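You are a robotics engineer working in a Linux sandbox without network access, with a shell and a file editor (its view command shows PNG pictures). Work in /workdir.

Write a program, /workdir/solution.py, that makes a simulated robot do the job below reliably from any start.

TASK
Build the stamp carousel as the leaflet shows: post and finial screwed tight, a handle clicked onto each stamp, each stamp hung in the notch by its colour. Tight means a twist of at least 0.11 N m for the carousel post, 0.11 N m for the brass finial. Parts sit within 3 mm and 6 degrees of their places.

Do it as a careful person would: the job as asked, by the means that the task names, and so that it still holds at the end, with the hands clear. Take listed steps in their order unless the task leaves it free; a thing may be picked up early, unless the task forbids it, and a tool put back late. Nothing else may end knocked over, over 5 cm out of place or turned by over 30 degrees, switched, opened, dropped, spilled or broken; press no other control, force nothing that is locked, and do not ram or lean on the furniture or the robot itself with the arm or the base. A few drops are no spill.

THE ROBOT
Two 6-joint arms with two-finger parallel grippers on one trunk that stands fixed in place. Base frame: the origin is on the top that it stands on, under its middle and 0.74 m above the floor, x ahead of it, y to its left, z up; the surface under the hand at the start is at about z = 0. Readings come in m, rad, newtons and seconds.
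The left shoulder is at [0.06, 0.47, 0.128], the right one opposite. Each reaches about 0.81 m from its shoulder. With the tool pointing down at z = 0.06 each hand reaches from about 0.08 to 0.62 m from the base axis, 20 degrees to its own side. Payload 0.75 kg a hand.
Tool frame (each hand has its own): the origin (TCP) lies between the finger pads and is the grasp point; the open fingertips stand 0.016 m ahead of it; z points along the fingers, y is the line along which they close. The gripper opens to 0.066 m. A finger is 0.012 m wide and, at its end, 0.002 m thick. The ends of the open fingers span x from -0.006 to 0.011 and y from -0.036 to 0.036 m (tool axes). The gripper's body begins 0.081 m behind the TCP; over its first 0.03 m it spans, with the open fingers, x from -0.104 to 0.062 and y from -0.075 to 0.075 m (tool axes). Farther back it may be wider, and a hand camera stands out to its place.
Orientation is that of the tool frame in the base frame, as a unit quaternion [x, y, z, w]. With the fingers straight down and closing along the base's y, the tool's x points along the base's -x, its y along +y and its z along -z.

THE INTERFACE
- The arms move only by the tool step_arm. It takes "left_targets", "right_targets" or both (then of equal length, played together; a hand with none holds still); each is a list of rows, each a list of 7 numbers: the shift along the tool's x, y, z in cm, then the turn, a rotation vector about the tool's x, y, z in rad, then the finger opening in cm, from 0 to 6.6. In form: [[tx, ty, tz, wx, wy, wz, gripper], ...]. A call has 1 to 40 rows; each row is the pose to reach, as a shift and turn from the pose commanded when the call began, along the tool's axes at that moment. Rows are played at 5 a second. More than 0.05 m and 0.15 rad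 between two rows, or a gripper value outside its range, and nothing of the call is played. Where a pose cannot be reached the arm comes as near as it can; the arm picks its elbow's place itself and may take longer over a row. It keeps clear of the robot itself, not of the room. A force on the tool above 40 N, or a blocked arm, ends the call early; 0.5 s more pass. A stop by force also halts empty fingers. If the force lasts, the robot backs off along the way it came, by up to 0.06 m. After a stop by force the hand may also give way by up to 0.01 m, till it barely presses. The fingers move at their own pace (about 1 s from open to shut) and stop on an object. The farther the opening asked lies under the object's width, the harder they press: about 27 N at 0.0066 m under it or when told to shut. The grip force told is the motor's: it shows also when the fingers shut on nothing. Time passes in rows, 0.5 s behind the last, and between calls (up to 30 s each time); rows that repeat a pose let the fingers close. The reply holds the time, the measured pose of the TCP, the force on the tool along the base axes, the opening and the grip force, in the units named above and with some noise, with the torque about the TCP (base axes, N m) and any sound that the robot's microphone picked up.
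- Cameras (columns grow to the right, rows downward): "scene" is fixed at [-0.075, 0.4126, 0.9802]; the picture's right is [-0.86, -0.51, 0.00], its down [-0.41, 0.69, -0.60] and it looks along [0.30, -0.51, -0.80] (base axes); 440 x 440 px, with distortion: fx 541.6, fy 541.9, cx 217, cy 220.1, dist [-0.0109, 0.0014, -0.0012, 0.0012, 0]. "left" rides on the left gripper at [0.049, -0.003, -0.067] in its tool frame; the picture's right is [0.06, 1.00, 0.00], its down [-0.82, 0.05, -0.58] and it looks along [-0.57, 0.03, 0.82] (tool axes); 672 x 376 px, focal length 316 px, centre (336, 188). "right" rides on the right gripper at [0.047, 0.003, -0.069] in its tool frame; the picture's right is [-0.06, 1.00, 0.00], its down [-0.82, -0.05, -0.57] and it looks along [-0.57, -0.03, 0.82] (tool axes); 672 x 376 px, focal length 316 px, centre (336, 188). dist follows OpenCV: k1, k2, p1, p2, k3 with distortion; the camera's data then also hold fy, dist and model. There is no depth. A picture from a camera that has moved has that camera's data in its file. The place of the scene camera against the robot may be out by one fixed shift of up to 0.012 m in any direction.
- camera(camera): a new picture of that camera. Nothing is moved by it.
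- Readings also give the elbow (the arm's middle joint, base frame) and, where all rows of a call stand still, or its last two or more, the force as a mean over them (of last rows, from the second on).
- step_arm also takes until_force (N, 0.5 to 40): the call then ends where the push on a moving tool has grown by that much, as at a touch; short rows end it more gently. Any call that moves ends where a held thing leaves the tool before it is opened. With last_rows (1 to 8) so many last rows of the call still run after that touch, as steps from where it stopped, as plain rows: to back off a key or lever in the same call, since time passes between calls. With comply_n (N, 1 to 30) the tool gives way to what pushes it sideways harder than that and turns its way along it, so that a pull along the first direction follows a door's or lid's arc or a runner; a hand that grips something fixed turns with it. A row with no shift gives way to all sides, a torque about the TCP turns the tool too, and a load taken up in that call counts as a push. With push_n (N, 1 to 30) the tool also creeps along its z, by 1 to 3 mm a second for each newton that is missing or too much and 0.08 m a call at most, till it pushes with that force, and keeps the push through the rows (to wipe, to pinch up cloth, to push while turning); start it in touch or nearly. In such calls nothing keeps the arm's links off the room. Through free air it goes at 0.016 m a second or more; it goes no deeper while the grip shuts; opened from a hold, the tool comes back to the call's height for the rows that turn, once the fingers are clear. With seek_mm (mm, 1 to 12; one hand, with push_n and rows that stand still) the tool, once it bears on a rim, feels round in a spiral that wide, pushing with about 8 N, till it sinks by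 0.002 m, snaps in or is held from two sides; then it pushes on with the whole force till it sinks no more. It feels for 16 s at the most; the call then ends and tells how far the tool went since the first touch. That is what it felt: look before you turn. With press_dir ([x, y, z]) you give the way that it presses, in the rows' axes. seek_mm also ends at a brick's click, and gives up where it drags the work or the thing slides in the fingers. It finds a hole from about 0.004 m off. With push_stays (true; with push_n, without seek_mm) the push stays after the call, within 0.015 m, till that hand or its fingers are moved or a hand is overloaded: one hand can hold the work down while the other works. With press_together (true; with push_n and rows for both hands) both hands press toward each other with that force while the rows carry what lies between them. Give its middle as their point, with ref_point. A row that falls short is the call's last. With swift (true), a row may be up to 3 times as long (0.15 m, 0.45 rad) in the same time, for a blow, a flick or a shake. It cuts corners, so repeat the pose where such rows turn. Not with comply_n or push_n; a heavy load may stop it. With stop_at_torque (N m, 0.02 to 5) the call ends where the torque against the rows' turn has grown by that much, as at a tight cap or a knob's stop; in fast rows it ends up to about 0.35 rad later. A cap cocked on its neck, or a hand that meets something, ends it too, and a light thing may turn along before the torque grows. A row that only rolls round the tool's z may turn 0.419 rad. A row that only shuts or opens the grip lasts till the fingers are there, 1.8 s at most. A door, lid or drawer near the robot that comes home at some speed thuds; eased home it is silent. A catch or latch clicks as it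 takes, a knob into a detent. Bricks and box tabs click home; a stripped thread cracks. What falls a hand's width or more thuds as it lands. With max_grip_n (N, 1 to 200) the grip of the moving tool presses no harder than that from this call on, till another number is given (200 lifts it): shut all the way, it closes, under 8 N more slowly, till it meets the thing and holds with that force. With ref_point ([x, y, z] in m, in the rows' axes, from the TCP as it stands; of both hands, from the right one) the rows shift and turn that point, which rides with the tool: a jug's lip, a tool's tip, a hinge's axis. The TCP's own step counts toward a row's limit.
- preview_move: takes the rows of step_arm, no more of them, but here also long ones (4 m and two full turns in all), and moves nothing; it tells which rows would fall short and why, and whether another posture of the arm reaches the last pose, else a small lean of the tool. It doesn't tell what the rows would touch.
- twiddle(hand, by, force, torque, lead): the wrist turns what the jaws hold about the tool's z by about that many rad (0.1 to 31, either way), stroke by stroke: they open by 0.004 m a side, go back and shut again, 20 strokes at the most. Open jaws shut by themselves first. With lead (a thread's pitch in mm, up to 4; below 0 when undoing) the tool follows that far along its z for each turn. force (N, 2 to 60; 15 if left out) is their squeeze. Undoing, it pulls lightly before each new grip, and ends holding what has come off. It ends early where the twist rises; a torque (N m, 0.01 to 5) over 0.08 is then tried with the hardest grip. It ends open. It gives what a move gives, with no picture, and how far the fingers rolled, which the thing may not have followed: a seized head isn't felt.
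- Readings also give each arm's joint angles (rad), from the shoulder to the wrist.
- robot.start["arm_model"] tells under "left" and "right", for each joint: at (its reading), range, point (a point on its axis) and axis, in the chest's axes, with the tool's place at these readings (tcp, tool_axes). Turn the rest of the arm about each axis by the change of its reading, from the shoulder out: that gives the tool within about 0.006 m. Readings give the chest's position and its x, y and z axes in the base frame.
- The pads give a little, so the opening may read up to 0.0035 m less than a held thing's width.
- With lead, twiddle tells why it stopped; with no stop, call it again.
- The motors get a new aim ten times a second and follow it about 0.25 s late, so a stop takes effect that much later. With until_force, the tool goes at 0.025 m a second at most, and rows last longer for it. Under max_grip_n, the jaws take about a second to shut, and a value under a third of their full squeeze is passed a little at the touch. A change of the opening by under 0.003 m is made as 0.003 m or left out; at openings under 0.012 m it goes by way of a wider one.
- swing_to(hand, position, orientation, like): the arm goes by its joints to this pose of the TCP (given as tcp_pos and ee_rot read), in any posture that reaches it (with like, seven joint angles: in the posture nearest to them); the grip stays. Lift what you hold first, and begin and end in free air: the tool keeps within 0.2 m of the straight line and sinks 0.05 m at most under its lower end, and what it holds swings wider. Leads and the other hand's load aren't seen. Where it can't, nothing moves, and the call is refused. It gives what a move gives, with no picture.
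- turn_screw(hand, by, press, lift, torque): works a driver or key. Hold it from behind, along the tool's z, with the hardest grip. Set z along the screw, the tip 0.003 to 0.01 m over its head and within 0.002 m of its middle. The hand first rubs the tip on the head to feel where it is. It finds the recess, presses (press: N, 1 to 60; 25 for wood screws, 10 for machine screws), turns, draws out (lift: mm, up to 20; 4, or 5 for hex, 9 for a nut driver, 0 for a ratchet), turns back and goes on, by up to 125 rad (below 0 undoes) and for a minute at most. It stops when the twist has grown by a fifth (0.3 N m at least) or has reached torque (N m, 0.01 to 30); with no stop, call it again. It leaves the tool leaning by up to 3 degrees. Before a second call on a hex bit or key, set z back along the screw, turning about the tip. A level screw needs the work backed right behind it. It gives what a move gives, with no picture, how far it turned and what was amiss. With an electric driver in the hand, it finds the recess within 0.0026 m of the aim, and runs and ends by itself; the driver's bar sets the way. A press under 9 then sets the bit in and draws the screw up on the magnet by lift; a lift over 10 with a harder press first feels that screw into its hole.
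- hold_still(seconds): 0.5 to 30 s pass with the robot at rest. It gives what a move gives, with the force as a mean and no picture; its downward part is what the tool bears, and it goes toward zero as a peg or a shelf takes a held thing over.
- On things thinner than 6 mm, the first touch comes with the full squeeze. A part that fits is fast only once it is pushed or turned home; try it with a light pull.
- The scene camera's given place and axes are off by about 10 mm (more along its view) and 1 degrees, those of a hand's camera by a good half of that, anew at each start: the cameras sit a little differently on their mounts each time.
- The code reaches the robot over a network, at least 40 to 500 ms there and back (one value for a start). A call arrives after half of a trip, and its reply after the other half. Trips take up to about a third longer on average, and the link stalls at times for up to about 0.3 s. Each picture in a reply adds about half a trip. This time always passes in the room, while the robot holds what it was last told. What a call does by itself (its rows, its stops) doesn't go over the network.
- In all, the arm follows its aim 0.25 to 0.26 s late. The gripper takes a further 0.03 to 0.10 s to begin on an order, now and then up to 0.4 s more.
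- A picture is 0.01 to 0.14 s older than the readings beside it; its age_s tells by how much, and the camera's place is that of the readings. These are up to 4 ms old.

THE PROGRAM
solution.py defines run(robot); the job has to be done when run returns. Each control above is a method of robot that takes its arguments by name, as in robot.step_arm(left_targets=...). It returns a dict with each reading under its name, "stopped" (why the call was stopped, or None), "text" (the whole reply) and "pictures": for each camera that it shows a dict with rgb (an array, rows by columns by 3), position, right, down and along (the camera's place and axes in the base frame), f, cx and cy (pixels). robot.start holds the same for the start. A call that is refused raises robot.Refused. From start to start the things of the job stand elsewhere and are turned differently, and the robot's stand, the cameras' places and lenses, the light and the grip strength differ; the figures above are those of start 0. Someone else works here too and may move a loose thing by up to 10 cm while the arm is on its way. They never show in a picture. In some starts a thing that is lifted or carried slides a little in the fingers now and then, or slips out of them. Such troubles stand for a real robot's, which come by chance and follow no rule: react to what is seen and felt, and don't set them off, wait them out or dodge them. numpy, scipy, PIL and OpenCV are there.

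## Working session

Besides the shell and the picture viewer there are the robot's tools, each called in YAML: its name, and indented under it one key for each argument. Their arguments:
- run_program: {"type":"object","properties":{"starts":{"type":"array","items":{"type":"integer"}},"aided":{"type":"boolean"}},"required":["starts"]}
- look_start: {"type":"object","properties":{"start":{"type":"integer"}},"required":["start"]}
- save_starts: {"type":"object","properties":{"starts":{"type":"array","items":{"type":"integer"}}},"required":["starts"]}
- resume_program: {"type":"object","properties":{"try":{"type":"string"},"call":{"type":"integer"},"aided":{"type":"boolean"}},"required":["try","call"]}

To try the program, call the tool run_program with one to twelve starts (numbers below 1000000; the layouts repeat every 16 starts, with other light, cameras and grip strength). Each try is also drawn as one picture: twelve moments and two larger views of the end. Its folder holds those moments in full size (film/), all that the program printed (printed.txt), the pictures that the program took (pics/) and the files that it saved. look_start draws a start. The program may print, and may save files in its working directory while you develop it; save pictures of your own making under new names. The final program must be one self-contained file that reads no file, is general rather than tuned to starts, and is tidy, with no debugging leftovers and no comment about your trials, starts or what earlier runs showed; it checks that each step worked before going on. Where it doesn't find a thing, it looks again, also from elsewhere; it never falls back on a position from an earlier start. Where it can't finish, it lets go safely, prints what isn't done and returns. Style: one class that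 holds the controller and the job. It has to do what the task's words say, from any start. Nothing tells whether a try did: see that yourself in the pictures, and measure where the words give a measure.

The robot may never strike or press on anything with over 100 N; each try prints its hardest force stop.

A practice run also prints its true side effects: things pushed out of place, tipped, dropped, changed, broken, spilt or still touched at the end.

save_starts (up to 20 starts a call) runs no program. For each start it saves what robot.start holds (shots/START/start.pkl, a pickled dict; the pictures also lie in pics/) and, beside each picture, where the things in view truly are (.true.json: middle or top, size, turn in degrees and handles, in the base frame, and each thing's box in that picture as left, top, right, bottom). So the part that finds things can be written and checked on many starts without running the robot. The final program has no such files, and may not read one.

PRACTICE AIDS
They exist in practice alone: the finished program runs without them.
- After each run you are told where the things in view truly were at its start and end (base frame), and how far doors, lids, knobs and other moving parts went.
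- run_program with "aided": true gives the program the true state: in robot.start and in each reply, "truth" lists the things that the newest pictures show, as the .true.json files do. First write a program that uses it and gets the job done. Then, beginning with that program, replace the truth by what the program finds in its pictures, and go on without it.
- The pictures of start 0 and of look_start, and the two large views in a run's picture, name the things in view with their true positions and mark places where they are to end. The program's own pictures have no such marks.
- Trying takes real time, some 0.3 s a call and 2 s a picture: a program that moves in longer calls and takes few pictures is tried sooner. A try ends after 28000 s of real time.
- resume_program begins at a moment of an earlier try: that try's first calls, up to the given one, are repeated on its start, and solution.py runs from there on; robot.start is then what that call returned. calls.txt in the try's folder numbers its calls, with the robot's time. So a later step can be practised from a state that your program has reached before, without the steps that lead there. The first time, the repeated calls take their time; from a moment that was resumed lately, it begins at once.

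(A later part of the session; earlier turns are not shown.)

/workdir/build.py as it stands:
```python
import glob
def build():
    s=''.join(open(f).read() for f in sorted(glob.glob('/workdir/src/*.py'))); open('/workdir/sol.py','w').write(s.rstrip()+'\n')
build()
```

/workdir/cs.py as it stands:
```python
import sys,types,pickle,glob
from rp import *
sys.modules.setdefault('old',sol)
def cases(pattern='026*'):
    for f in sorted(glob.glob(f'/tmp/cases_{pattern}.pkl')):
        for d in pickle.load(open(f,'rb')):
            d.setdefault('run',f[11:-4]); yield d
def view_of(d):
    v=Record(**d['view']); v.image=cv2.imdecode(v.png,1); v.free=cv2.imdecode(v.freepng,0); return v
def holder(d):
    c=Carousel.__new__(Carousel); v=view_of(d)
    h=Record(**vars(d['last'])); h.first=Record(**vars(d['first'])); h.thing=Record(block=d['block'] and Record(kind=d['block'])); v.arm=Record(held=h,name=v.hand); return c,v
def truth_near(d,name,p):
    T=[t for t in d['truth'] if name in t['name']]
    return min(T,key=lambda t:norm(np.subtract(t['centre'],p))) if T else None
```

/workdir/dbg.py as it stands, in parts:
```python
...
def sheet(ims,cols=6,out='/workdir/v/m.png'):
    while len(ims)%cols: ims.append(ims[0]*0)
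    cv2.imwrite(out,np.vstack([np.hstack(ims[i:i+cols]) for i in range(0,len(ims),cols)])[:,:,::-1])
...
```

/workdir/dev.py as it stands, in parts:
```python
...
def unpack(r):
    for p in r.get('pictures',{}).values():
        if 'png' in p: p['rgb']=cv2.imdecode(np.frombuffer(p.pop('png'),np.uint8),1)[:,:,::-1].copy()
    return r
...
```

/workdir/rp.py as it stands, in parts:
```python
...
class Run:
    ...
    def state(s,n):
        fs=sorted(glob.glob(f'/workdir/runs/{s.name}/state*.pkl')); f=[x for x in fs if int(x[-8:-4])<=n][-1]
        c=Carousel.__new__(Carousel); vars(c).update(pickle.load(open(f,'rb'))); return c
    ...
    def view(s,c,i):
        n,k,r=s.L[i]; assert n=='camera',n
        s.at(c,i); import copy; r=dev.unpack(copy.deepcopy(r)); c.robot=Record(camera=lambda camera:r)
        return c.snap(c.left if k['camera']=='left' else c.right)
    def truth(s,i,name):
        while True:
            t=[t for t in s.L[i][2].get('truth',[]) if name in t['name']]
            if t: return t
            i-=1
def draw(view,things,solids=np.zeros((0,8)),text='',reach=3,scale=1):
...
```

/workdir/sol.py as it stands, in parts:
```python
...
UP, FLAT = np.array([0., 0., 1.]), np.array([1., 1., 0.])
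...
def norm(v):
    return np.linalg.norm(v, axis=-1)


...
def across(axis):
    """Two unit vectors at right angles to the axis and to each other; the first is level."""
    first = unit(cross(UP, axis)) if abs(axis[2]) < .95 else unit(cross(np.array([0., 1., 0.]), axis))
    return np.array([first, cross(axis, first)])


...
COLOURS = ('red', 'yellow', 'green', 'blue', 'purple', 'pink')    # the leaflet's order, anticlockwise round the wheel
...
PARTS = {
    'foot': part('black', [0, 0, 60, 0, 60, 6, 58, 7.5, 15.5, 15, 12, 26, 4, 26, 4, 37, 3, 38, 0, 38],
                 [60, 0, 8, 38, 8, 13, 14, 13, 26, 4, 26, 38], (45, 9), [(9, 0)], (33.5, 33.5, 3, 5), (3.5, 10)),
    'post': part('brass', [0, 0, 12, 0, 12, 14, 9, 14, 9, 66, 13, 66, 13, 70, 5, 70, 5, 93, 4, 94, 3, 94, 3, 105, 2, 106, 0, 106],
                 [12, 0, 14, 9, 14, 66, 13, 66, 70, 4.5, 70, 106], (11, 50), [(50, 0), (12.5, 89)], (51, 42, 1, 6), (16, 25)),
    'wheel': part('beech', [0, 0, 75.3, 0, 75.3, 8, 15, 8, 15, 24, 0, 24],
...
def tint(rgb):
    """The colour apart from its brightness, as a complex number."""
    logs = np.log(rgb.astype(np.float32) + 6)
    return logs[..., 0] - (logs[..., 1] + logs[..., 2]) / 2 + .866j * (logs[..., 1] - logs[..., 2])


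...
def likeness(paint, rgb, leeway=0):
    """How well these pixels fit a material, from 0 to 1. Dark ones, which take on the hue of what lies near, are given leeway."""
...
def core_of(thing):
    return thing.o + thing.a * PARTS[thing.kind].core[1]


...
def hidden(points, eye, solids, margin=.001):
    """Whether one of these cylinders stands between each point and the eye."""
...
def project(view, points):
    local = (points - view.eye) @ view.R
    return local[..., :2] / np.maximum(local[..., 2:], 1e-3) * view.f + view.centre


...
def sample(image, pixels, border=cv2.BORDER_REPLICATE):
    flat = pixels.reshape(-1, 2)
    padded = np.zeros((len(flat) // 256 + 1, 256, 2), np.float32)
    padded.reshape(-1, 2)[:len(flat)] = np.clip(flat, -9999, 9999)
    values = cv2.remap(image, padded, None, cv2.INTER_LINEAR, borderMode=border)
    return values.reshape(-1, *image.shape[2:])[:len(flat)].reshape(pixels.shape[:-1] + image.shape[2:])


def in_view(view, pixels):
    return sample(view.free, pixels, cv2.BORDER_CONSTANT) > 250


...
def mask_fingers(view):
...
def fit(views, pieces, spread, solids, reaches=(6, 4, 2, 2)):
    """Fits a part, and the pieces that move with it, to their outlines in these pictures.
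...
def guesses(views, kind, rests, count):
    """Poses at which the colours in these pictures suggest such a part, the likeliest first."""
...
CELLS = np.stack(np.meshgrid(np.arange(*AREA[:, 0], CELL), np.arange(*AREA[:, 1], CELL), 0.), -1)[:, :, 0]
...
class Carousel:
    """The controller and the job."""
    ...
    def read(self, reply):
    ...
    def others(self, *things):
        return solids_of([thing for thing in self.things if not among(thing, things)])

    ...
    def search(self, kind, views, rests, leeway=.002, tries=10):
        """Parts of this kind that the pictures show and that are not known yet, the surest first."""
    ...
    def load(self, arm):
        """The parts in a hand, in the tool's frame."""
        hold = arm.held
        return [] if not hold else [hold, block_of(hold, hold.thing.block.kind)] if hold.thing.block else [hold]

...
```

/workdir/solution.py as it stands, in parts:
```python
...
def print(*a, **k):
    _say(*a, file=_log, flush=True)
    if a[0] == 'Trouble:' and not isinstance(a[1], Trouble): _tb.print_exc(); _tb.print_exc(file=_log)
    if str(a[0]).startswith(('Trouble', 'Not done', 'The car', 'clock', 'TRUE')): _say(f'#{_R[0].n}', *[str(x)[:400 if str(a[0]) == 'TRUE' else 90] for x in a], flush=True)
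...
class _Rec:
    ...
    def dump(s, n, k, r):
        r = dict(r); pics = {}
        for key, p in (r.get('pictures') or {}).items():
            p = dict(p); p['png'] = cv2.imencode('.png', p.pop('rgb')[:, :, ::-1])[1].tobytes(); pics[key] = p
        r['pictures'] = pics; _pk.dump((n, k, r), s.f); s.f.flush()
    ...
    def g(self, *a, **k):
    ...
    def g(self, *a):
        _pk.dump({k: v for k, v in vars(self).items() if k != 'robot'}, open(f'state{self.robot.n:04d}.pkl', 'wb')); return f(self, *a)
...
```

View /workdir/v/m.png

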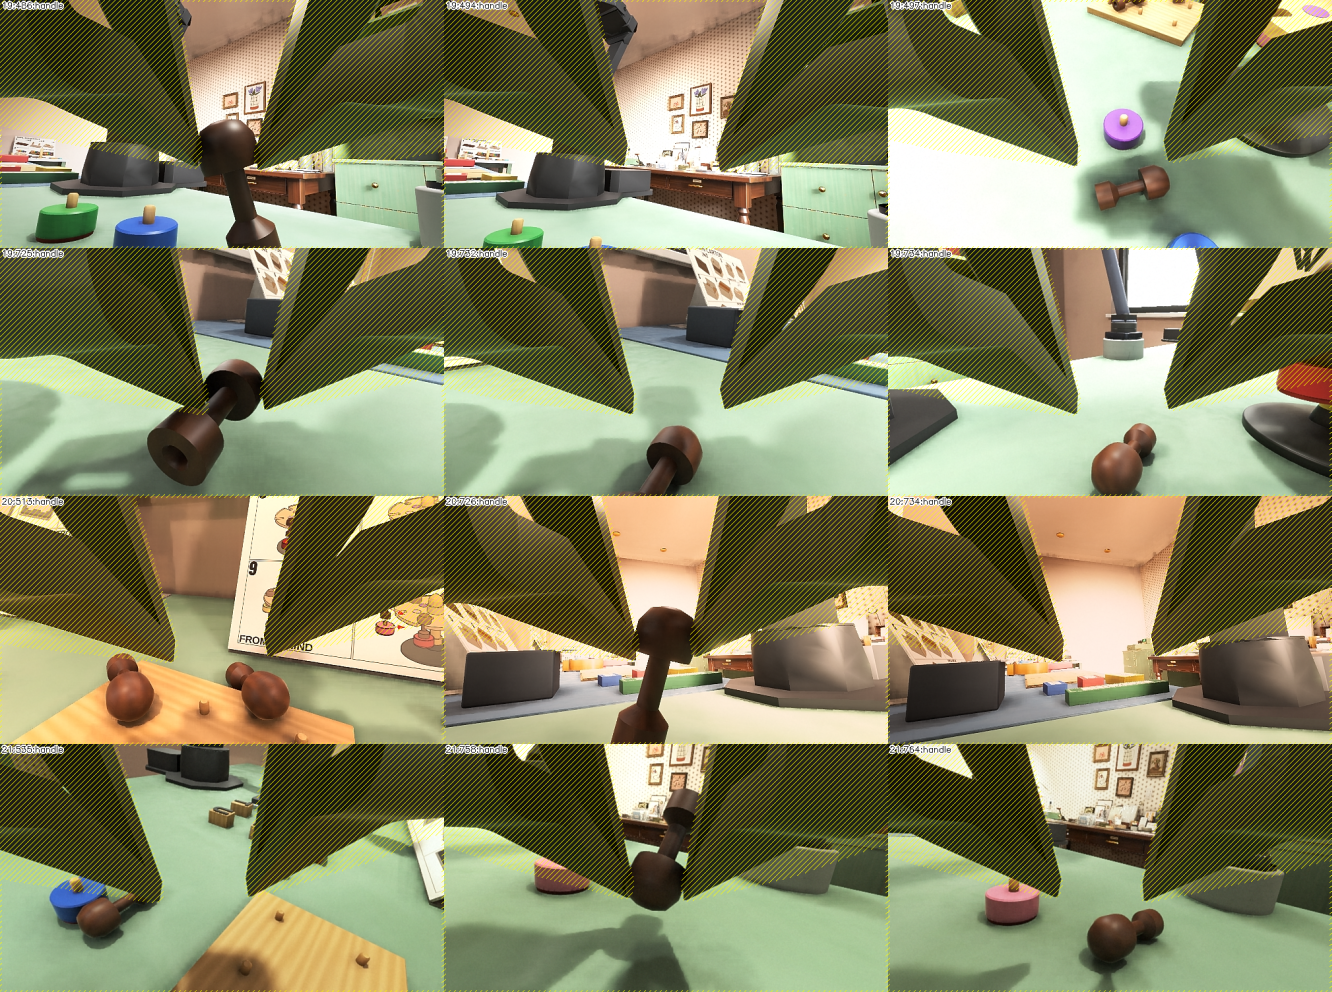

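```bash
cd /workdir && export OMP_NUM_THREADS=1 OPENBLAS_NUM_THREADS=1; cat /tmp/r1.txt /tmp/r2.txt; cat src/b_arm.py | tail -45; cat > h2.py <<'E'
from rp import *
R=Run('029_start20'); c=R.state(110)
idx=[i for i in range(108,143) if R.L[i][0]=='camera']
views=[R.view(c,i) for i in idx]
t=R.truth(0,'wheel'); print(t)
w=Record(kind='wheel',o=np.array([.388,-.398,0]),a=UP)
ims=[]
for i,v in zip(idx,views):
    u=project(v,core_of(w))
    if abs(u-v.centre).max()<400 and (core_of(w)-v.eye)@v.R[:,2]>0:
        f=fit([v],[w],[.01,.01,.002,.01,.01,.01],c.others(),(19,11,4,2,2))
        print(i,u,in_view(v,u),f and (f.score,f.shown,f.o*1e3))
        ims.append(cv2.resize(draw(v,[f or w],text=str(i)),None,fx=.66,fy=.66,interpolation=cv2.INTER_AREA))
sheet(ims,3)
print([(g.o*1e3) for g in guesses(views,'wheel',PARTS['wheel'].rests,80)])
print([(g.o*1e3,g.score) for g in c.search('wheel',views,PARTS['wheel'].rests,tries=16)])
print([(t.kind,t.o*1e3) for t in c.things if norm(t.o-w.o)<.15])
E
python3 h2.py
```

```text
def slack(arm, q):
    """How far each joint trails its aim: the part due to weight, and the part due to friction (either way)."""
    load = weight(forward(arm, q))
    return load * SAG, np.radians([.13, .143 + .126 * abs(load[1]), .38, .115, .17, .1])


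def bend(arm, load):
    """True joint angles minus their readings under this load, as calibrated."""
    return arm.cal[:6] + load * arm.cal[[12, 12, 13, 14, 14, 14]]


def true_chain(arm, q):
    return forward(arm, q + bend(arm, weight(forward(arm, q))))


def solve(arm, p, R):
    """The joint readings at which the tool truly has this pose, or None."""
    q = inverse(arm, p, R)
    return None if np.isnan(q[0]) else q - bend(arm, weight(forward(arm, q)))


def subdivide(arm, path, shift, turn):
    """The path after its first posture, with postures put in so that the tool's steps stay within these bounds."""
    steps = []
    for first, last in zip(path, path[1:]):
        chains = [forward(arm, q) for q in np.linspace(first, last, 9 if abs(last - first).max() > .15 else 2)]
        need = max(max(norm(a.p - b.p) / shift, norm(rotvec(a.R.T @ b.R)) / turn) for a, b in zip(chains, chains[1:]))
        steps += list(np.linspace(first, last, int(need * (len(chains) - 1)) + 2)[1:])
    return steps


def station(arm, pose, twist=0.):
    yaw, lean = np.radians(pose[3:])
    return solve(arm, np.array(pose[:3]), facing(yaw + twist, lean))


def tool_pose(reply, hand):
    return np.array(reply[hand + '_tcp_pos']), Rotation.from_quat(reply[hand + '_ee_rot']).as_matrix()


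def camera_pose(picture):
    axes = np.array([picture['right'], picture['down'], picture['along']]).T
    return np.array(picture['position']), Rotation.from_matrix(axes).as_matrix()

[{'name': 'carousel wheel', 'centre': [0.375, -0.399, 0.012], 'size': [0.151, 0.151, 0.024], 'yaw': 97.0, 'tilt': 0, 'foot_top_z': [0.0, 0.024]}]
117 [200.1 430.5] False None
119 [568.7 373.6] False None
121 [488.6 464.8] False None
126 [351.9 231. ] True (np.float64(0.8599408232306704), np.float64(1.0), array([ 387.6, -399.1,   -0.2]))
128 [407.8 233.7] True (np.float64(0.8688051036383879), np.float64(0.8680555555555556), array([ 388.4, -398.9,   -1.2]))
130 [280.2  60.7] True (np.float64(0.8387630315792056), np.float64(0.7361111111111112), array([ 386.3, -398.1,    1.5]))
132 [186.2 296.8] False (np.float64(0.7456537715019553), np.float64(0.4583333333333333), array([ 390.2, -403.7,   -0.5]))
134 [-14.1   7.7] False (np.float64(0.8009952605819427), np.float64(0.2916666666666667), array([ 388.5, -402.8,   -0.3]))
140 [732.7  14.8] False (np.float64(0.9285714285714286), np.float64(0.19444444444444445), array([ 386.8, -404.3,    0.3]))
142 [304.3 -54. ] False (np.float64(0.9467630350502395), np.float64(0.2887323943661972), array([ 386.5, -398. ,    0.3]))
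[array([381.8,  49.1,   0. ]), array([385.9,  83.1,   0. ]), array([433.7,  30.8,   0. ]), array([444.2, 128.6,   0. ]), array([375.3,   6.2,   0. ]), array([358.7, 260.2,   0. ]), array([358.2, 260. ,   0. ]), array([ 344. , -354.9,    0. ]), array([ 396. , -458.7,    0. ]), array([ 349.6, -444.6,    0. ]), array([ 368.9, -346.2,    0. ]), array([ 435.6, -357.9,    0. ]), array([ 327.8, -385.2,    0. ]), array([341.6, 321.2,   0. ]), array([673.1, 284.9,   0. ]), array([267.9, 251. ,   0. ]), array([ 596.9, -120.7,    0. ]), array([ 207.6, -167.7,    0. ]), array([ 529.7, -287.8,    0. ]), array([ 576.4, -301.6,    0. ]), array([579.5,   6.3,   0. ]), array([ 266.4, -245.5,    0. ]), array([ 237.9, -102.6,    0. ]), array([ 209.5, -356.6,    0. ]), array([348.1,  98.9,   0. ]), array([269.4, -82.1,   0. ]), array([ 365.5, -252. ,    0. ]), array([268.7, -81.1,   0. ]), array([ 402.8, -117.7,    0. ]), array([ 618.9, -208.5,    0. ]), array([  87.5, -364.8,    0. ]), array([ 382.9, -186. ,    0. ]), array([ 354.8, -166.8,    0. ]), array([ 25. , -40.3,   0. ]), array([208.8,  83.1,   0. ]), array([53.1,  2.8,  0. ]), array([433.6, 171.7,   0. ])]
[]
[]
```

View /workdir/v/m.png

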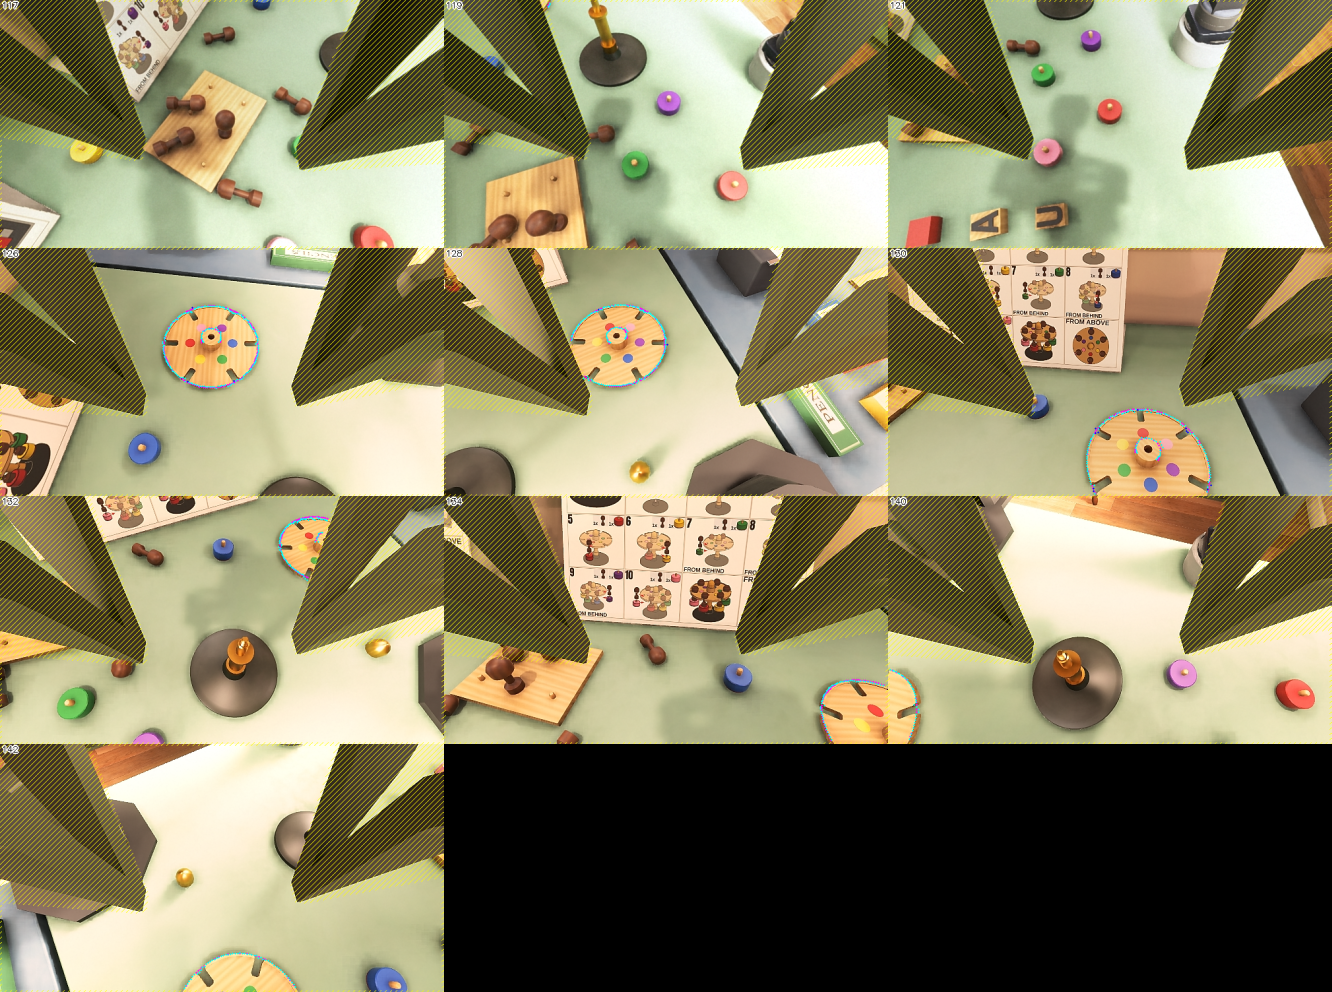

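```bash
cd /workdir && export OMP_NUM_THREADS=1 OPENBLAS_NUM_THREADS=1; cat /tmp/r1.txt /tmp/r2.txt; cat p1.py pp.sh; ls runs | tr '\n' ' '; df -h /workdir | tail -1; free -m | head -2
```

```text
import build,sys,time,dev,pickle
from sol import *
np.set_printoptions(precision=2,suppress=True,linewidth=200)
def surveyed(st):
    L=dev.load(f'runs/024_start{st}/log.pkl')
    class R: start=L[0][2]
    c=Carousel(R); V=[]; T={}
    for n,k,r in L:
        if n=='step_arm': c.read(r)
        if n=='camera':
            R.camera=lambda camera:r; V.append(c.snap(getattr(c,k['camera'])))
            for t in r['truth']: T[t['name'],tuple(t['centre'])]=t
    return c,V,list(T.values())
def kind(t): return t['name'].replace(' stamp block','').split()[-1]
def compare(c,T):
    out=[];M=[]
    for t in T:
        k=kind(t)
        if k not in PARTS or 'letter' in t['name']: continue
        h=.0145 if k in COLOURS else PARTS[k].profile[-1,1]/2
        E=[(x.o+x.a*h-t['centre'],x) for x in c.things if x.kind==k]
        if not E: out.append(k+' MISSING'); continue
        e,x=min(E,key=lambda e:norm(e[0])); M.append((e,np.array(t['centre']),x))
    G=[m for m in M if norm(m[0])<.02]; A=lambda p:np.array([[1,0,-p[1],p[0]],[0,1,p[0],p[1]]])
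    g=np.linalg.lstsq(np.concatenate([A(m[1]) for m in G]),np.concatenate([m[0][:2] for m in G]),rcond=None)[0]
    for e,p,x in M:
        d=norm(e[:2]-A(p)@g)*1e3
        if d>1.3 or abs(e[2])>.0015: out.append(f"{x.kind[:3]} {d:.1f} z{e[2]*1e3:+.1f}")
    print('  ',g*1e3,' '.join(out))
if __name__=='__main__':
  for st in map(int,sys.argv[1:]):
    c,V,T=surveyed(st); t0=time.time(); c.map_room(V)
    print(st,round(time.time()-t0,1),[(round(float(b.centre[1]-b.half[1]),3),round(float(b.centre[1]+b.half[1]),3)) for b in c.leaflets],len(c.missing()),end=''); compare(c,T)
    pickle.dump(({k:v for k,v in vars(c).items() if k!='robot'},T),open(f'/tmp/s{st}.pkl','wb'))
export OMP_NUM_THREADS=1 OPENBLAS_NUM_THREADS=1; python3 build.py; (python3 $1 0 1 2 3 4 5 > /tmp/a.txt 2>&1 & sleep .5; python3 $1 6 7 8 9 10 11 > /tmp/b.txt 2>&1; wait); cat /tmp/a.txt /tmp/b.txt
002_start1 003_start0 004_start0 004_start3 005_start0 006_start0 007_start0 008_start0 009_start0 010_start0 011_start0 012_start0 013_start0 014_start0 015_start0 016_start0 017_start0 018_start0 019_start0 020_start0 021_start0 022_start0 022_start16 023_start0 024_start0 024_start1 024_start10 024_start11 024_start2 024_start3 024_start4 024_start5 024_start6 024_start7 024_start8 024_start9 025_start0 026_start0 026_start1 026_start2 026_start4 027_start0 027_start1 027_start12 027_start13 027_start14 027_start15 028_start15 028_start3 028_start8 029_start18 029_start19 029_start20 029_start21 029_start22 029_start23 029_start24 029_start25 029_start26 029_start27 029_start29 029_start31 /dev/vda        252G  9.5G   72G  12% /
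               total        used        free      shared  buff/cache   available
Mem:            3984         750        2598          13         889        3234
```

```bash
cd /workdir && export OMP_NUM_THREADS=1 OPENBLAS_NUM_THREADS=1; cat > h3.py <<'E'
from rp import *
import os,copy
out=[]
for name in sorted(os.listdir('runs')):
    if name[:3] not in ('026','027','029') : continue
    fs=sorted(glob.glob(f'runs/{name}/state*.pkl'))
    if not fs: continue
    L=[]
    with open(f'runs/{name}/log.pkl','rb') as f:
        for i in range(45): L.append(pickle.load(f))
    c=Carousel.__new__(Carousel); vars(c).update(pickle.load(open(fs[0],'rb')))
    cams=[l for l in L if l[0]=='camera']
    for v,l in zip(c.views,cams):
        r=dev.unpack(copy.deepcopy(l[2])); v.image=np.ascontiguousarray(r['pictures'][l[1]['camera']]['rgb']); mask_fingers(v)
    for arm in c.arms:
        V=[v for v in c.views[:len(cams)] if v.arm is arm and v.image is not None]; S={}
        for t in c.things:
            first,second=across(t.a)
            rz={'wheel':(.048,.008),'foot':(.04,.0105),'post':(0,.04),'finial':(0,.012),'handle':(0,.044)}.get(t.kind,(.011,.0197))
            P=np.array([t.o+t.a*rz[1]+max(rz[0],.004)*(np.cos(a)*first+np.sin(a)*second) for a in np.arange(24)*np.pi/12])
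            for v in V:
                u=project(v,P); ok=in_view(v,u)&~hidden(P,v.eye,c.others(t))&(norm(P-v.eye)<.45)&((P-v.eye)@v.R[:,2]>.05)
                if ok.sum()>8: S.setdefault(t.kind,[]).append(sample(v.image,u[ok]))
        out.append((name,arm.name,arm.mat,{k:np.concatenate(s) for k,s in S.items()}))
pickle.dump(out,open('/tmp/tints.pkl','wb'))
for name,hand,mat,S in out:
    g=lambda k: (lambda t:f'{np.angle(np.median(t.real)+1j*np.median(t.imag),deg=True):4.0f}/{np.median(abs(t)):.2f}/{likeness(PARTS[k].paint,S[k]).mean():.1f}')(tint(S[k])) if k in S else ' '*13
    print(name[1:3],name[9:].ljust(2),hand[0],f'{mat.real:+.2f}{mat.imag:+.2f}',*[g(k) for k in ('wheel','post','handle','foot','yellow','pink')])
E
python3 h3.py
```

```text
26 0  l -0.04+0.11                               22/0.58/1.0   39/0.20/1.0   60/0.36/0.7  -33/0.15/1.0
26 0  r -0.04+0.11   45/0.56/1.0   50/0.95/0.6   23/0.62/0.9   50/0.08/0.8   61/0.18/0.1  -50/0.10/0.6
26 1  l -0.04+0.16                               24/0.55/0.9   54/0.16/1.0   56/0.62/1.0  -25/0.17/1.0
26 1  r -0.05+0.16   45/0.56/1.0   50/1.07/0.7   26/0.68/1.0   59/0.12/0.9   58/0.59/1.0  -16/0.07/1.0
26 2  l +0.03+0.20                 51/1.25/1.0   23/0.64/1.0                 56/0.89/1.0  -17/0.18/1.0
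26 2  r +0.03+0.19   45/0.48/1.0   52/1.12/1.0   22/0.68/1.0   38/0.17/1.0   56/0.62/1.0  -20/0.21/1.0
26 4  l -0.01+0.21                               27/0.58/1.0   48/0.22/1.0   56/1.25/1.0   -6/0.13/1.0
26 4  r -0.03+0.17   45/0.55/1.0   52/1.06/0.9   26/0.69/1.0   50/0.13/0.9                -17/0.07/0.9
27 0  l -0.04+0.11                               22/0.58/1.0   38/0.20/1.0   59/0.35/0.7  -32/0.15/1.0
27 0  r -0.04+0.11   45/0.56/1.0   49/0.99/0.7   23/0.63/0.9   52/0.08/0.8   61/0.19/0.1  -50/0.09/0.6
27 1  l -0.04+0.16                               24/0.54/0.9   55/0.14/1.0   56/0.61/1.0  -25/0.17/1.0
27 1  r -0.05+0.16   45/0.55/1.0   47/0.99/0.6   26/0.68/0.9   59/0.12/0.9   58/0.60/1.0  -16/0.07/1.0
27 12 l -0.08+0.15                 55/1.16/1.0   25/0.51/0.9   62/0.14/0.9   59/0.93/1.0  -16/0.32/1.0
27 12 r -0.04+0.15   44/0.59/1.0   54/1.06/1.0   27/0.69/0.9   61/0.12/0.9   60/0.33/0.6              
27 13 l +0.01+0.17                 51/1.21/1.0   24/0.62/1.0                 55/1.08/0.9  -14/0.19/1.0
27 13 r -0.04+0.14   47/0.44/1.0   51/1.07/1.0   23/0.68/1.0   50/0.12/1.0   57/0.60/0.9  -37/0.08/0.8
27 14 l -0.04+0.16                               28/0.60/0.8   54/0.21/0.9   60/0.27/0.5              
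27 14 r +0.02+0.18   50/0.30/0.9   51/1.21/0.9   27/0.73/0.9   51/0.20/1.0   56/0.39/0.9    0/0.08/1.0
27 15 l -0.03+0.16                               24/0.59/1.0   45/0.18/1.0   54/1.50/0.8  -27/0.18/0.9
27 15 r +0.02+0.19   45/0.60/1.0   52/0.57/0.5   25/0.69/1.0   48/0.21/0.8   56/1.25/1.0  -13/0.06/0.7
29 18 l +0.02+0.19                 50/1.27/1.0   22/0.60/1.0   40/0.20/1.0   58/1.18/1.0  -32/0.13/1.0
29 18 r +0.02+0.20   44/0.59/1.0   52/1.18/1.0   25/0.70/1.0   45/0.17/1.0   59/0.50/0.9              
29 19 l -0.05+0.12                               23/0.54/1.0   50/0.12/1.0   57/0.53/0.9  -23/0.33/0.9
29 19 r -0.04+0.13   47/0.40/1.0   54/1.06/1.0   24/0.65/0.9   54/0.09/0.9   60/0.25/0.4  -22/0.13/0.9
29 20 l +0.01+0.17                               23/0.60/1.0   45/0.25/1.0   56/0.76/1.0  -26/0.07/0.7
29 20 r +0.13+0.22                 48/1.15/0.9   23/0.83/1.0   33/0.33/0.6                  0/0.14/0.9
29 21 l -0.02+0.22                               28/0.56/1.0   52/0.20/1.0   57/0.88/1.0   -7/0.27/0.9
29 21 r -0.05+0.20   47/0.56/1.0   54/1.09/1.0   26/0.61/1.0   60/0.15/1.0   58/1.03/1.0  -13/0.24/1.0
29 22 l -0.01+0.19                 50/1.22/1.0   25/0.61/0.9   53/0.22/1.0   60/0.58/1.0  -15/0.18/1.0
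29 22 r +0.06+0.20   43/0.54/1.0   49/1.22/1.0   26/0.78/0.7   38/0.25/0.9   54/0.14/0.0    8/0.07/0.9
29 23 l +0.04+0.17                 50/1.21/1.0   23/0.73/0.9   35/0.24/0.8   60/0.44/0.9              
29 23 r +0.02+0.17   47/0.39/1.0   50/1.15/1.0   24/0.78/1.0   39/0.21/0.9   57/0.50/1.0  -14/0.35/1.0
29 24 l +0.02+0.19                               24/0.64/1.0                 57/0.46/0.9  -12/0.17/0.9
29 24 r +0.04+0.18   46/0.36/1.0   45/1.21/0.9   24/0.68/1.0   37/0.22/1.0   55/0.71/1.0  -12/0.26/1.0
29 25 l -0.04+0.12                               23/0.54/1.0   44/0.16/1.0   57/0.77/1.0  -28/0.08/0.9
29 25 r -0.03+0.14   50/0.32/0.9   54/1.14/1.0   25/0.62/0.9   50/0.13/0.9                -14/0.05/0.7
29 26 l -0.05+0.16                 52/1.15/1.0   24/0.59/1.0   49/0.15/1.0   57/0.94/1.0  -21/0.23/0.9
29 26 r -0.06+0.15   46/0.36/1.0   53/1.04/1.0   24/0.65/1.0   53/0.11/1.0   56/0.57/1.0              
29 27 l -0.03+0.14                 54/1.15/1.0   22/0.58/0.9   47/0.17/1.0   59/0.87/1.0  -30/0.05/0.7
29 27 r -0.04+0.11   45/0.42/1.0   52/1.07/1.0   21/0.62/0.9   41/0.11/0.8   57/0.47/1.0  -49/0.03/0.2
29 29 l -0.02+0.18                 52/1.17/1.0   23/0.59/1.0   40/0.18/0.9   56/0.93/1.0  -17/0.20/1.0
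29 29 r +0.05+0.23   43/0.58/1.0   49/1.25/1.0   24/0.72/1.0   41/0.22/1.0   53/1.25/1.0   -8/0.42/1.0
29 31 l -0.01+0.15                               23/0.61/1.0   39/0.18/1.0   51/1.42/0.7  -25/0.11/0.9
29 31 r -0.09+0.11   48/0.39/1.0   53/0.63/0.5   24/0.59/1.0   67/0.08/0.8   59/0.93/1.0  -39/0.05/0.6
```

```bash
cd /workdir && export OMP_NUM_THREADS=1 OPENBLAS_NUM_THREADS=1; cat /tmp/r1.txt /tmp/r2.txt; python3 - <<'E'
import re
s=open('h3.py').read()
s=s.replace("        out.append((name","        cells=[project(v,CELLS[::4,::4].reshape(-1,3)) for v in V]; S['mat']=[sample(v.image,p)[in_view(v,p)] for v,p in zip(V,cells)]\n        out.append((name")
s=s.replace("        for t in c.things:","        for t in c.things+([Record(kind='wheel',o=np.array([.388,-.398,0]),a=UP)] if name=='029_start20' else []):")
s=s[:s.index("for name,hand,mat,S in out")]
open('h3.py','w').write(s)
E
python3 h3.py; cat > h4.py <<'E'
from rp import *
out=[o for o in pickle.load(open('/tmp/tints.pkl','rb')) if o[0] not in('027_start0','027_start1')]
med=lambda t:np.median(t.real)+1j*np.median(t.imag)
for name,hand,mat,S in out[::3]+[o for o in out if o[0]=='029_start20']:
    t=tint(S['mat']); g=(t*np.exp(-2.1j)).real>.04; G=S['mat'][:,1]
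    print(name[9:].ljust(2),hand[0],f'{mat.real:+.2f}{mat.imag:+.2f} |',*[(lambda m,n:f'{m.real:+.2f}{m.imag:+.2f}({n:3.0f})')(med(t[k]) if k.sum()>20 else 0j,100*k.mean()) for a,b in((60,130),(130,170),(170,200),(200,225),(225,245),(245,256)) for k in [g&(G>=a)&(G<b)]])
E
python3 h4.py
```

```text
Trouble: the yellow could not be set down as planned
Trouble: the blue is not where it was
Trouble: the right arm cannot reach along a line
Trouble: the handle does not go onto the blue
Trouble: the handle does not go onto the blue
Trouble: the right arm cannot reach along a line
Trouble: the handle does not go onto the blue
Trouble: the blue is not where it was
Trouble: the handle does not go onto the blue
Trouble: the blue is not where it was
Not done: the blue stamp
029_start25 1914 702
Trouble: the wheel cannot be found
Trouble: the wheel cannot be found
Trouble: the wheel cannot be found
Trouble: the wheel cannot be found
Trouble: the handle is not where it was
Trouble: the handle is not where it was
The carousel is built.
029_start20 1093 248
0  l -0.04+0.11 | -0.02+0.19(  8) -0.04+0.17( 11) -0.05+0.14( 11) -0.05+0.10( 25) -0.04+0.07( 22) -0.04+0.06(  1)
1  r -0.05+0.16 | +0.04+0.19(  8) -0.04+0.22(  8) -0.06+0.17( 20) -0.05+0.15( 46) -0.02+0.15(  3) +0.00+0.00(  0)
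4  l -0.01+0.21 | +0.02+0.24( 15) -0.02+0.23( 21) -0.01+0.19( 35) -0.00+0.16( 13) +0.00+0.14(  0) +0.00+0.00(  0)
12 r -0.04+0.15 | -0.03+0.22( 11) -0.06+0.22( 11) -0.06+0.20( 10) -0.05+0.17( 18) -0.04+0.14( 19) -0.03+0.10( 17)
14 l -0.04+0.16 | +0.13+0.25(  8) -0.01+0.25( 11) -0.03+0.21( 12) -0.04+0.17( 19) -0.04+0.15( 28) -0.04+0.13( 14)
15 r +0.02+0.19 | +0.08+0.25(  8) +0.04+0.25( 15) +0.02+0.21( 12) +0.01+0.17( 20) +0.00+0.13( 17) +0.01+0.10(  5)
19 l -0.05+0.12 | +0.05+0.18(  7) -0.08+0.18( 13) -0.07+0.16( 10) -0.06+0.12( 20) -0.05+0.09( 17) -0.03+0.07( 13)
20 r +0.13+0.22 | +0.28+0.29(  5) +0.14+0.26( 10) +0.13+0.23( 22) +0.13+0.21( 16) +0.12+0.17( 10) +0.07+0.10(  8)
22 l -0.01+0.19 | +0.03+0.24( 13) -0.01+0.23(  8) -0.01+0.20( 23) -0.01+0.16( 29) -0.01+0.12( 10) +0.00+0.00(  0)
23 r +0.02+0.17 | +0.12+0.24(  5) +0.02+0.21(  9) +0.02+0.18( 27) +0.02+0.16( 33) +0.02+0.15(  6) +0.00+0.00(  0)
25 l -0.04+0.12 | -0.00+0.19( 10) -0.05+0.18( 12) -0.05+0.14( 17) -0.03+0.09( 38) -0.03+0.08(  3) +0.00+0.00(  0)
26 r -0.06+0.15 | -0.01+0.19(  7) -0.06+0.17( 16) -0.07+0.15( 38) -0.05+0.14( 17) +0.00+0.00(  0) +0.00+0.00(  0)
29 l -0.02+0.18 | +0.01+0.22( 13) -0.02+0.21( 15) -0.02+0.18( 37) -0.02+0.17( 17) +0.00+0.16(  1) +0.00+0.00(  0)
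31 r -0.09+0.11 | -0.03+0.16(  7) -0.08+0.17(  8) -0.09+0.15( 12) -0.09+0.11( 29) -0.08+0.09( 24) +0.14+0.21(  1)
20 l +0.01+0.17 | +0.14+0.23(  5) +0.03+0.23( 13) +0.01+0.20( 16) +0.00+0.16( 21) +0.00+0.12( 16) +0.00+0.10(  5)
20 r +0.13+0.22 | +0.28+0.29(  5) +0.14+0.26( 10) +0.13+0.23( 22) +0.13+0.21( 16) +0.12+0.17( 10) +0.07+0.10(  8)
```

```bash
cd /workdir && export OMP_NUM_THREADS=1 OPENBLAS_NUM_THREADS=1; cat > h4.py <<'E'
from rp import *
out=[o for o in pickle.load(open('/tmp/tints.pkl','rb')) if o[0] not in('027_start0','027_start1')]
med=lambda t:np.median(t.real)+1j*np.median(t.imag)
def est(S):
    t=tint(S['mat']); G=S['mat'][:,1]; return med(t[((t*np.exp(-2.1j)).real>.04)&(G>160)&(G<215)])
M=np.array([est(o[3]) for o in out]); print(M.mean(),M.real.std(),M.imag.std())
def lut(cast,power):
    levels=np.arange(256.)[:,None]; gains=np.exp(-2/3*(cast*np.exp(-2j*np.pi/3*np.arange(3))).real)
    return np.minimum(levels*gains**(1-(levels/255)**power),255).round().astype(np.uint8)
for power in (0,12,30):
    print('power',power)
    for k in ('wheel','post','finial','handle','foot')+COLOURS+('mat',):
        H=[];C=[];Lk=[];B=[]
        for (name,hand,mat,S),m in zip(out,M):
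            if k not in S: continue
            x=S[k]
            if power: T=lut(m-(-.015+.185j),power); x=np.stack([T[x[:,i],i] for i in range(3)],1)
            t=med(tint(x)); H.append(np.angle(t,deg=True)); C.append(abs(t)); Lk.append(likeness(PARTS[k].paint if k!='mat' else 'beech',x).mean())
        print(f'  {k:7s} hue {np.percentile(H,[0,10,50,90,100]).round()} chroma {np.percentile(C,[0,10,50,100]).round(2)*100} like {np.percentile(Lk,[0,10,50,100]).round(2)*100}')
E
python3 h4.py
```

```text
(-0.01404835+0.17620134j) 0.043577444 0.02897813
power 0
  wheel   hue [43. 43. 45. 48. 50.] chroma [30. 35. 51. 60.] like [ 92.  97. 100. 100.]
  post    hue [45. 49. 52. 54. 55.] chroma [ 56. 100. 115. 126.] like [ 46.  70. 100. 100.]
  finial  hue [44. 44. 46. 50. 51.] chroma [ 66.  85. 116. 128.] like [ 57.  62.  90. 100.]
  handle  hue [21. 22. 24. 27. 28.] chroma [52. 56. 62. 83.] like [ 73.  87.  96. 100.]
  foot    hue [33. 38. 48. 59. 67.] chroma [ 7. 11. 18. 33.] like [ 63.  81.  96. 100.]
  red     hue [ 2.  3.  6.  8. 11.] chroma [ 27.  65.  90. 147.] like [ 72.  87.  94. 100.]
  yellow  hue [51. 55. 57. 60. 61.] chroma [ 14.  31.  62. 146.] like [  4.  56.  98. 100.]
  green   hue [ 99. 107. 121. 128. 129.] chroma [40. 44. 66. 86.] like [ 66.  83.  94. 100.]
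  blue    hue [-155. -152. -145. -140. -133.] chroma [ 36.  46.  72. 106.] like [ 76.  88.  94. 100.]
  purple  hue [-79. -75. -70. -66. -48.] chroma [10. 37. 62. 88.] like [ 24.  79.  96. 100.]
  pink    hue [-50. -36. -17.  -6.   8.] chroma [ 3.  6. 14. 42.] like [ 24.  68.  95. 100.]
  mat     hue [ 58.  78.  97. 111. 128.] chroma [10. 12. 16. 24.] like [ 9.  9. 11. 45.]
power 12
  wheel   hue [42. 43. 46. 50. 52.] chroma [26. 33. 47. 61.] like [ 80.  98. 100. 100.]
  post    hue [47. 50. 52. 53. 54.] chroma [ 53. 103. 112. 125.] like [ 44.  70. 100. 100.]
  finial  hue [44. 45. 46. 51. 51.] chroma [ 62.  81. 114. 128.] like [ 53.  63.  90. 100.]
  handle  hue [23. 23. 25. 26. 28.] chroma [56. 59. 64. 76.] like [ 77.  90.  96. 100.]
  foot    hue [40. 43. 47. 53. 55.] chroma [10. 14. 18. 25.] like [ 78.  82.  96. 100.]
  red     hue [ 3.  5.  6.  9. 11.] chroma [ 28.  64.  87. 148.] like [ 68.  87.  94. 100.]
  yellow  hue [51. 55. 58. 60. 60.] chroma [ 10.  31.  64. 147.] like [  2.  59.  99. 100.]
  green   hue [103. 116. 120. 124. 125.] chroma [39. 44. 67. 87.] like [ 67.  84.  92. 100.]
  blue    hue [-156. -151. -145. -140. -137.] chroma [ 34.  43.  72. 103.] like [ 73.  87.  95. 100.]
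  purple  hue [-73. -71. -70. -67. -59.] chroma [10. 36. 60. 86.] like [ 24.  86.  96. 100.]
  pink    hue [-47. -31. -16.  -6.  13.] chroma [ 2.  6. 14. 38.] like [ 25.  68.  95. 100.]
  mat     hue [ 85.  90.  93.  94. 104.] chroma [12. 14. 17. 20.] like [10. 10. 11. 14.]
power 30
  wheel   hue [42. 44. 46. 51. 54.] chroma [26. 33. 48. 61.] like [ 77.  98. 100. 100.]
  post    hue [47. 50. 52. 53. 54.] chroma [ 53. 103. 112. 125.] like [ 44.  71. 100. 100.]
  finial  hue [44. 45. 46. 51. 52.] chroma [ 62.  81. 114. 128.] like [ 53.  63.  90. 100.]
  handle  hue [23. 23. 25. 26. 28.] chroma [56. 59. 64. 76.] like [ 77.  90.  96. 100.]
  foot    hue [40. 43. 47. 53. 55.] chroma [10. 14. 18. 25.] like [ 78.  82.  96. 100.]
  red     hue [ 3.  5.  6.  9. 11.] chroma [ 28.  63.  87. 148.] like [ 68.  87.  94. 100.]
  yellow  hue [51. 55. 58. 60. 60.] chroma [  9.  32.  65. 147.] like [  2.  60.  98. 100.]
  green   hue [103. 116. 120. 124. 125.] chroma [39. 44. 67. 87.] like [ 67.  84.  92. 100.]
  blue    hue [-155. -152. -145. -140. -136.] chroma [ 34.  42.  72. 103.] like [ 73.  87.  95. 100.]
  purple  hue [-73. -72. -70. -67. -55.] chroma [10. 35. 60. 86.] like [ 23.  85.  96. 100.]
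  pink    hue [-45. -33. -14.  -3.  18.] chroma [ 2.  5. 14. 37.] like [ 28.  66.  94. 100.]
  mat     hue [ 87.  90.  93.  95. 104.] chroma [12. 14. 18. 20.] like [10. 10. 11. 14.]
```

```bash
cd /workdir && export OMP_NUM_THREADS=1 OPENBLAS_NUM_THREADS=1; cp -r src src_029; cat /tmp/r1.txt /tmp/r2.txt | grep 029_; ls /tmp/cases_*; cat > h5.py <<'E'
from cs import *
D=[d for d in cases('029_start25') if d['what']=='hold' and d['last'].kind in COLOURS]+[d for d in cases('029_start20') if d['what']=='hold' and d['last'].kind in COLOURS]
S=[d for d in cases('029_start25') if d['what']=='spot' and d['thing'].kind=='blue']
print([(d['n'],d['last'].kind) for d in D],[d['n'] for d in S])
ims=[]
for d in D[:8]+S[1:5]:
    v=view_of(d); t=truth_near(d,(d.get('last') or d['thing']).kind,v.chain.p); p=v.chain.p+v.chain.R[:,2]*.012 if d['what']=='hold' else np.array(t['centre'])
    u=project(v,p).round().astype(int); u=np.clip(u,[110,90],[672-110,376-90])
    im=cv2.resize(v.image[u[1]-90:u[1]+90,u[0]-110:u[0]+110][::-1,::-1],None,fx=1.5,fy=1.5,interpolation=cv2.INTER_CUBIC).copy(); cv2.putText(im,f"{d['n']} tilt{t.get('tilt')}",(2,12),0,.45,(255,255,0),1); ims.append(im)
sheet(ims,4)
E
python3 h5.py
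```

```text
029_start25 1914 702
029_start19 945 234
029_start20 1093 248
029_start23 1065 248
/tmp/cases_026_start0.pkl
/tmp/cases_026_start1.pkl
/tmp/cases_026_start2.pkl
/tmp/cases_026_start4.pkl
/tmp/cases_027_start0.pkl
/tmp/cases_027_start1.pkl
/tmp/cases_027_start12.pkl
/tmp/cases_027_start14.pkl
/tmp/cases_027_start15.pkl
/tmp/cases_029_start19.pkl
/tmp/cases_029_start20.pkl
/tmp/cases_029_start23.pkl
/tmp/cases_029_start25.pkl
/tmp/cases_holds.pkl
[(281, 'red'), (354, 'yellow'), (418, 'yellow'), (499, 'green'), (603, 'blue'), (605, 'blue'), (655, 'blue'), (661, 'blue'), (663, 'blue'), (677, 'blue'), (683, 'blue'), (1470, 'pink'), (403, 'red'), (502, 'yellow'), (969, 'pink')] [595, 613, 649, 671, 720, 722, 724, 726, 728, 734, 736, 738, 740, 745, 747, 749, 754, 756, 758, 763, 765, 767, 772, 774, 776, 778, 780, 785, 856, 858, 860, 862, 864, 870, 872, 874, 876, 878, 884, 886, 888, 890, 892, 898, 900, 902, 904, 909, 911, 913, 915, 920, 922, 924, 929, 931, 933, 935, 937, 943, 945, 947, 949, 951, 1010, 1012, 1014, 1019, 1021, 1023, 1025, 1027, 1033, 1035, 1037, 1039, 1044, 1046, 1048, 1050, 1055, 1057, 1059, 1061, 1066, 1068, 1070, 1072, 1074, 1079, 1081, 1083, 1085, 1087, 1092, 1094, 1096, 1098, 1100, 1156, 1158, 1160, 1162, 1164, 1170, 1172, 1174, 1176, 1181, 1183, 1185, 1187, 1189, 1194, 1196, 1198, 1203, 1205, 1207, 1260, 1262, 1264, 1269, 1271, 1273, 1275, 1277, 1283, 1285, 1287, 1289, 1291, 1297, 1299, 1301, 1303, 1305, 1311, 1313, 1315, 1317, 1322, 1324, 1326, 1328, 1333, 1335, 1337, 1339, 1341, 1346, 1348, 1350, 1352, 1620, 1672, 1674, 1676, 1681, 1686, 1688, 1690, 1692, 1697, 1699, 1701, 1706, 1708, 1710, 1712, 1714, 1719, 1721, 1723, 1725, 1730, 1732, 1734, 1736, 1738, 1744, 1746, 1748, 1750, 1752, 1810, 1812, 1814, 1819, 1821, 1823, 1825, 1827, 1833, 1835,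 1837, 1839, 1841, 1846, 1848, 1850, 1852, 1854, 1860, 1862, 1864, 1866, 1868, 1874, 1876, 1878, 1883, 1885, 1887, 1889, 1891, 1896, 1898, 1900, 1902]
```

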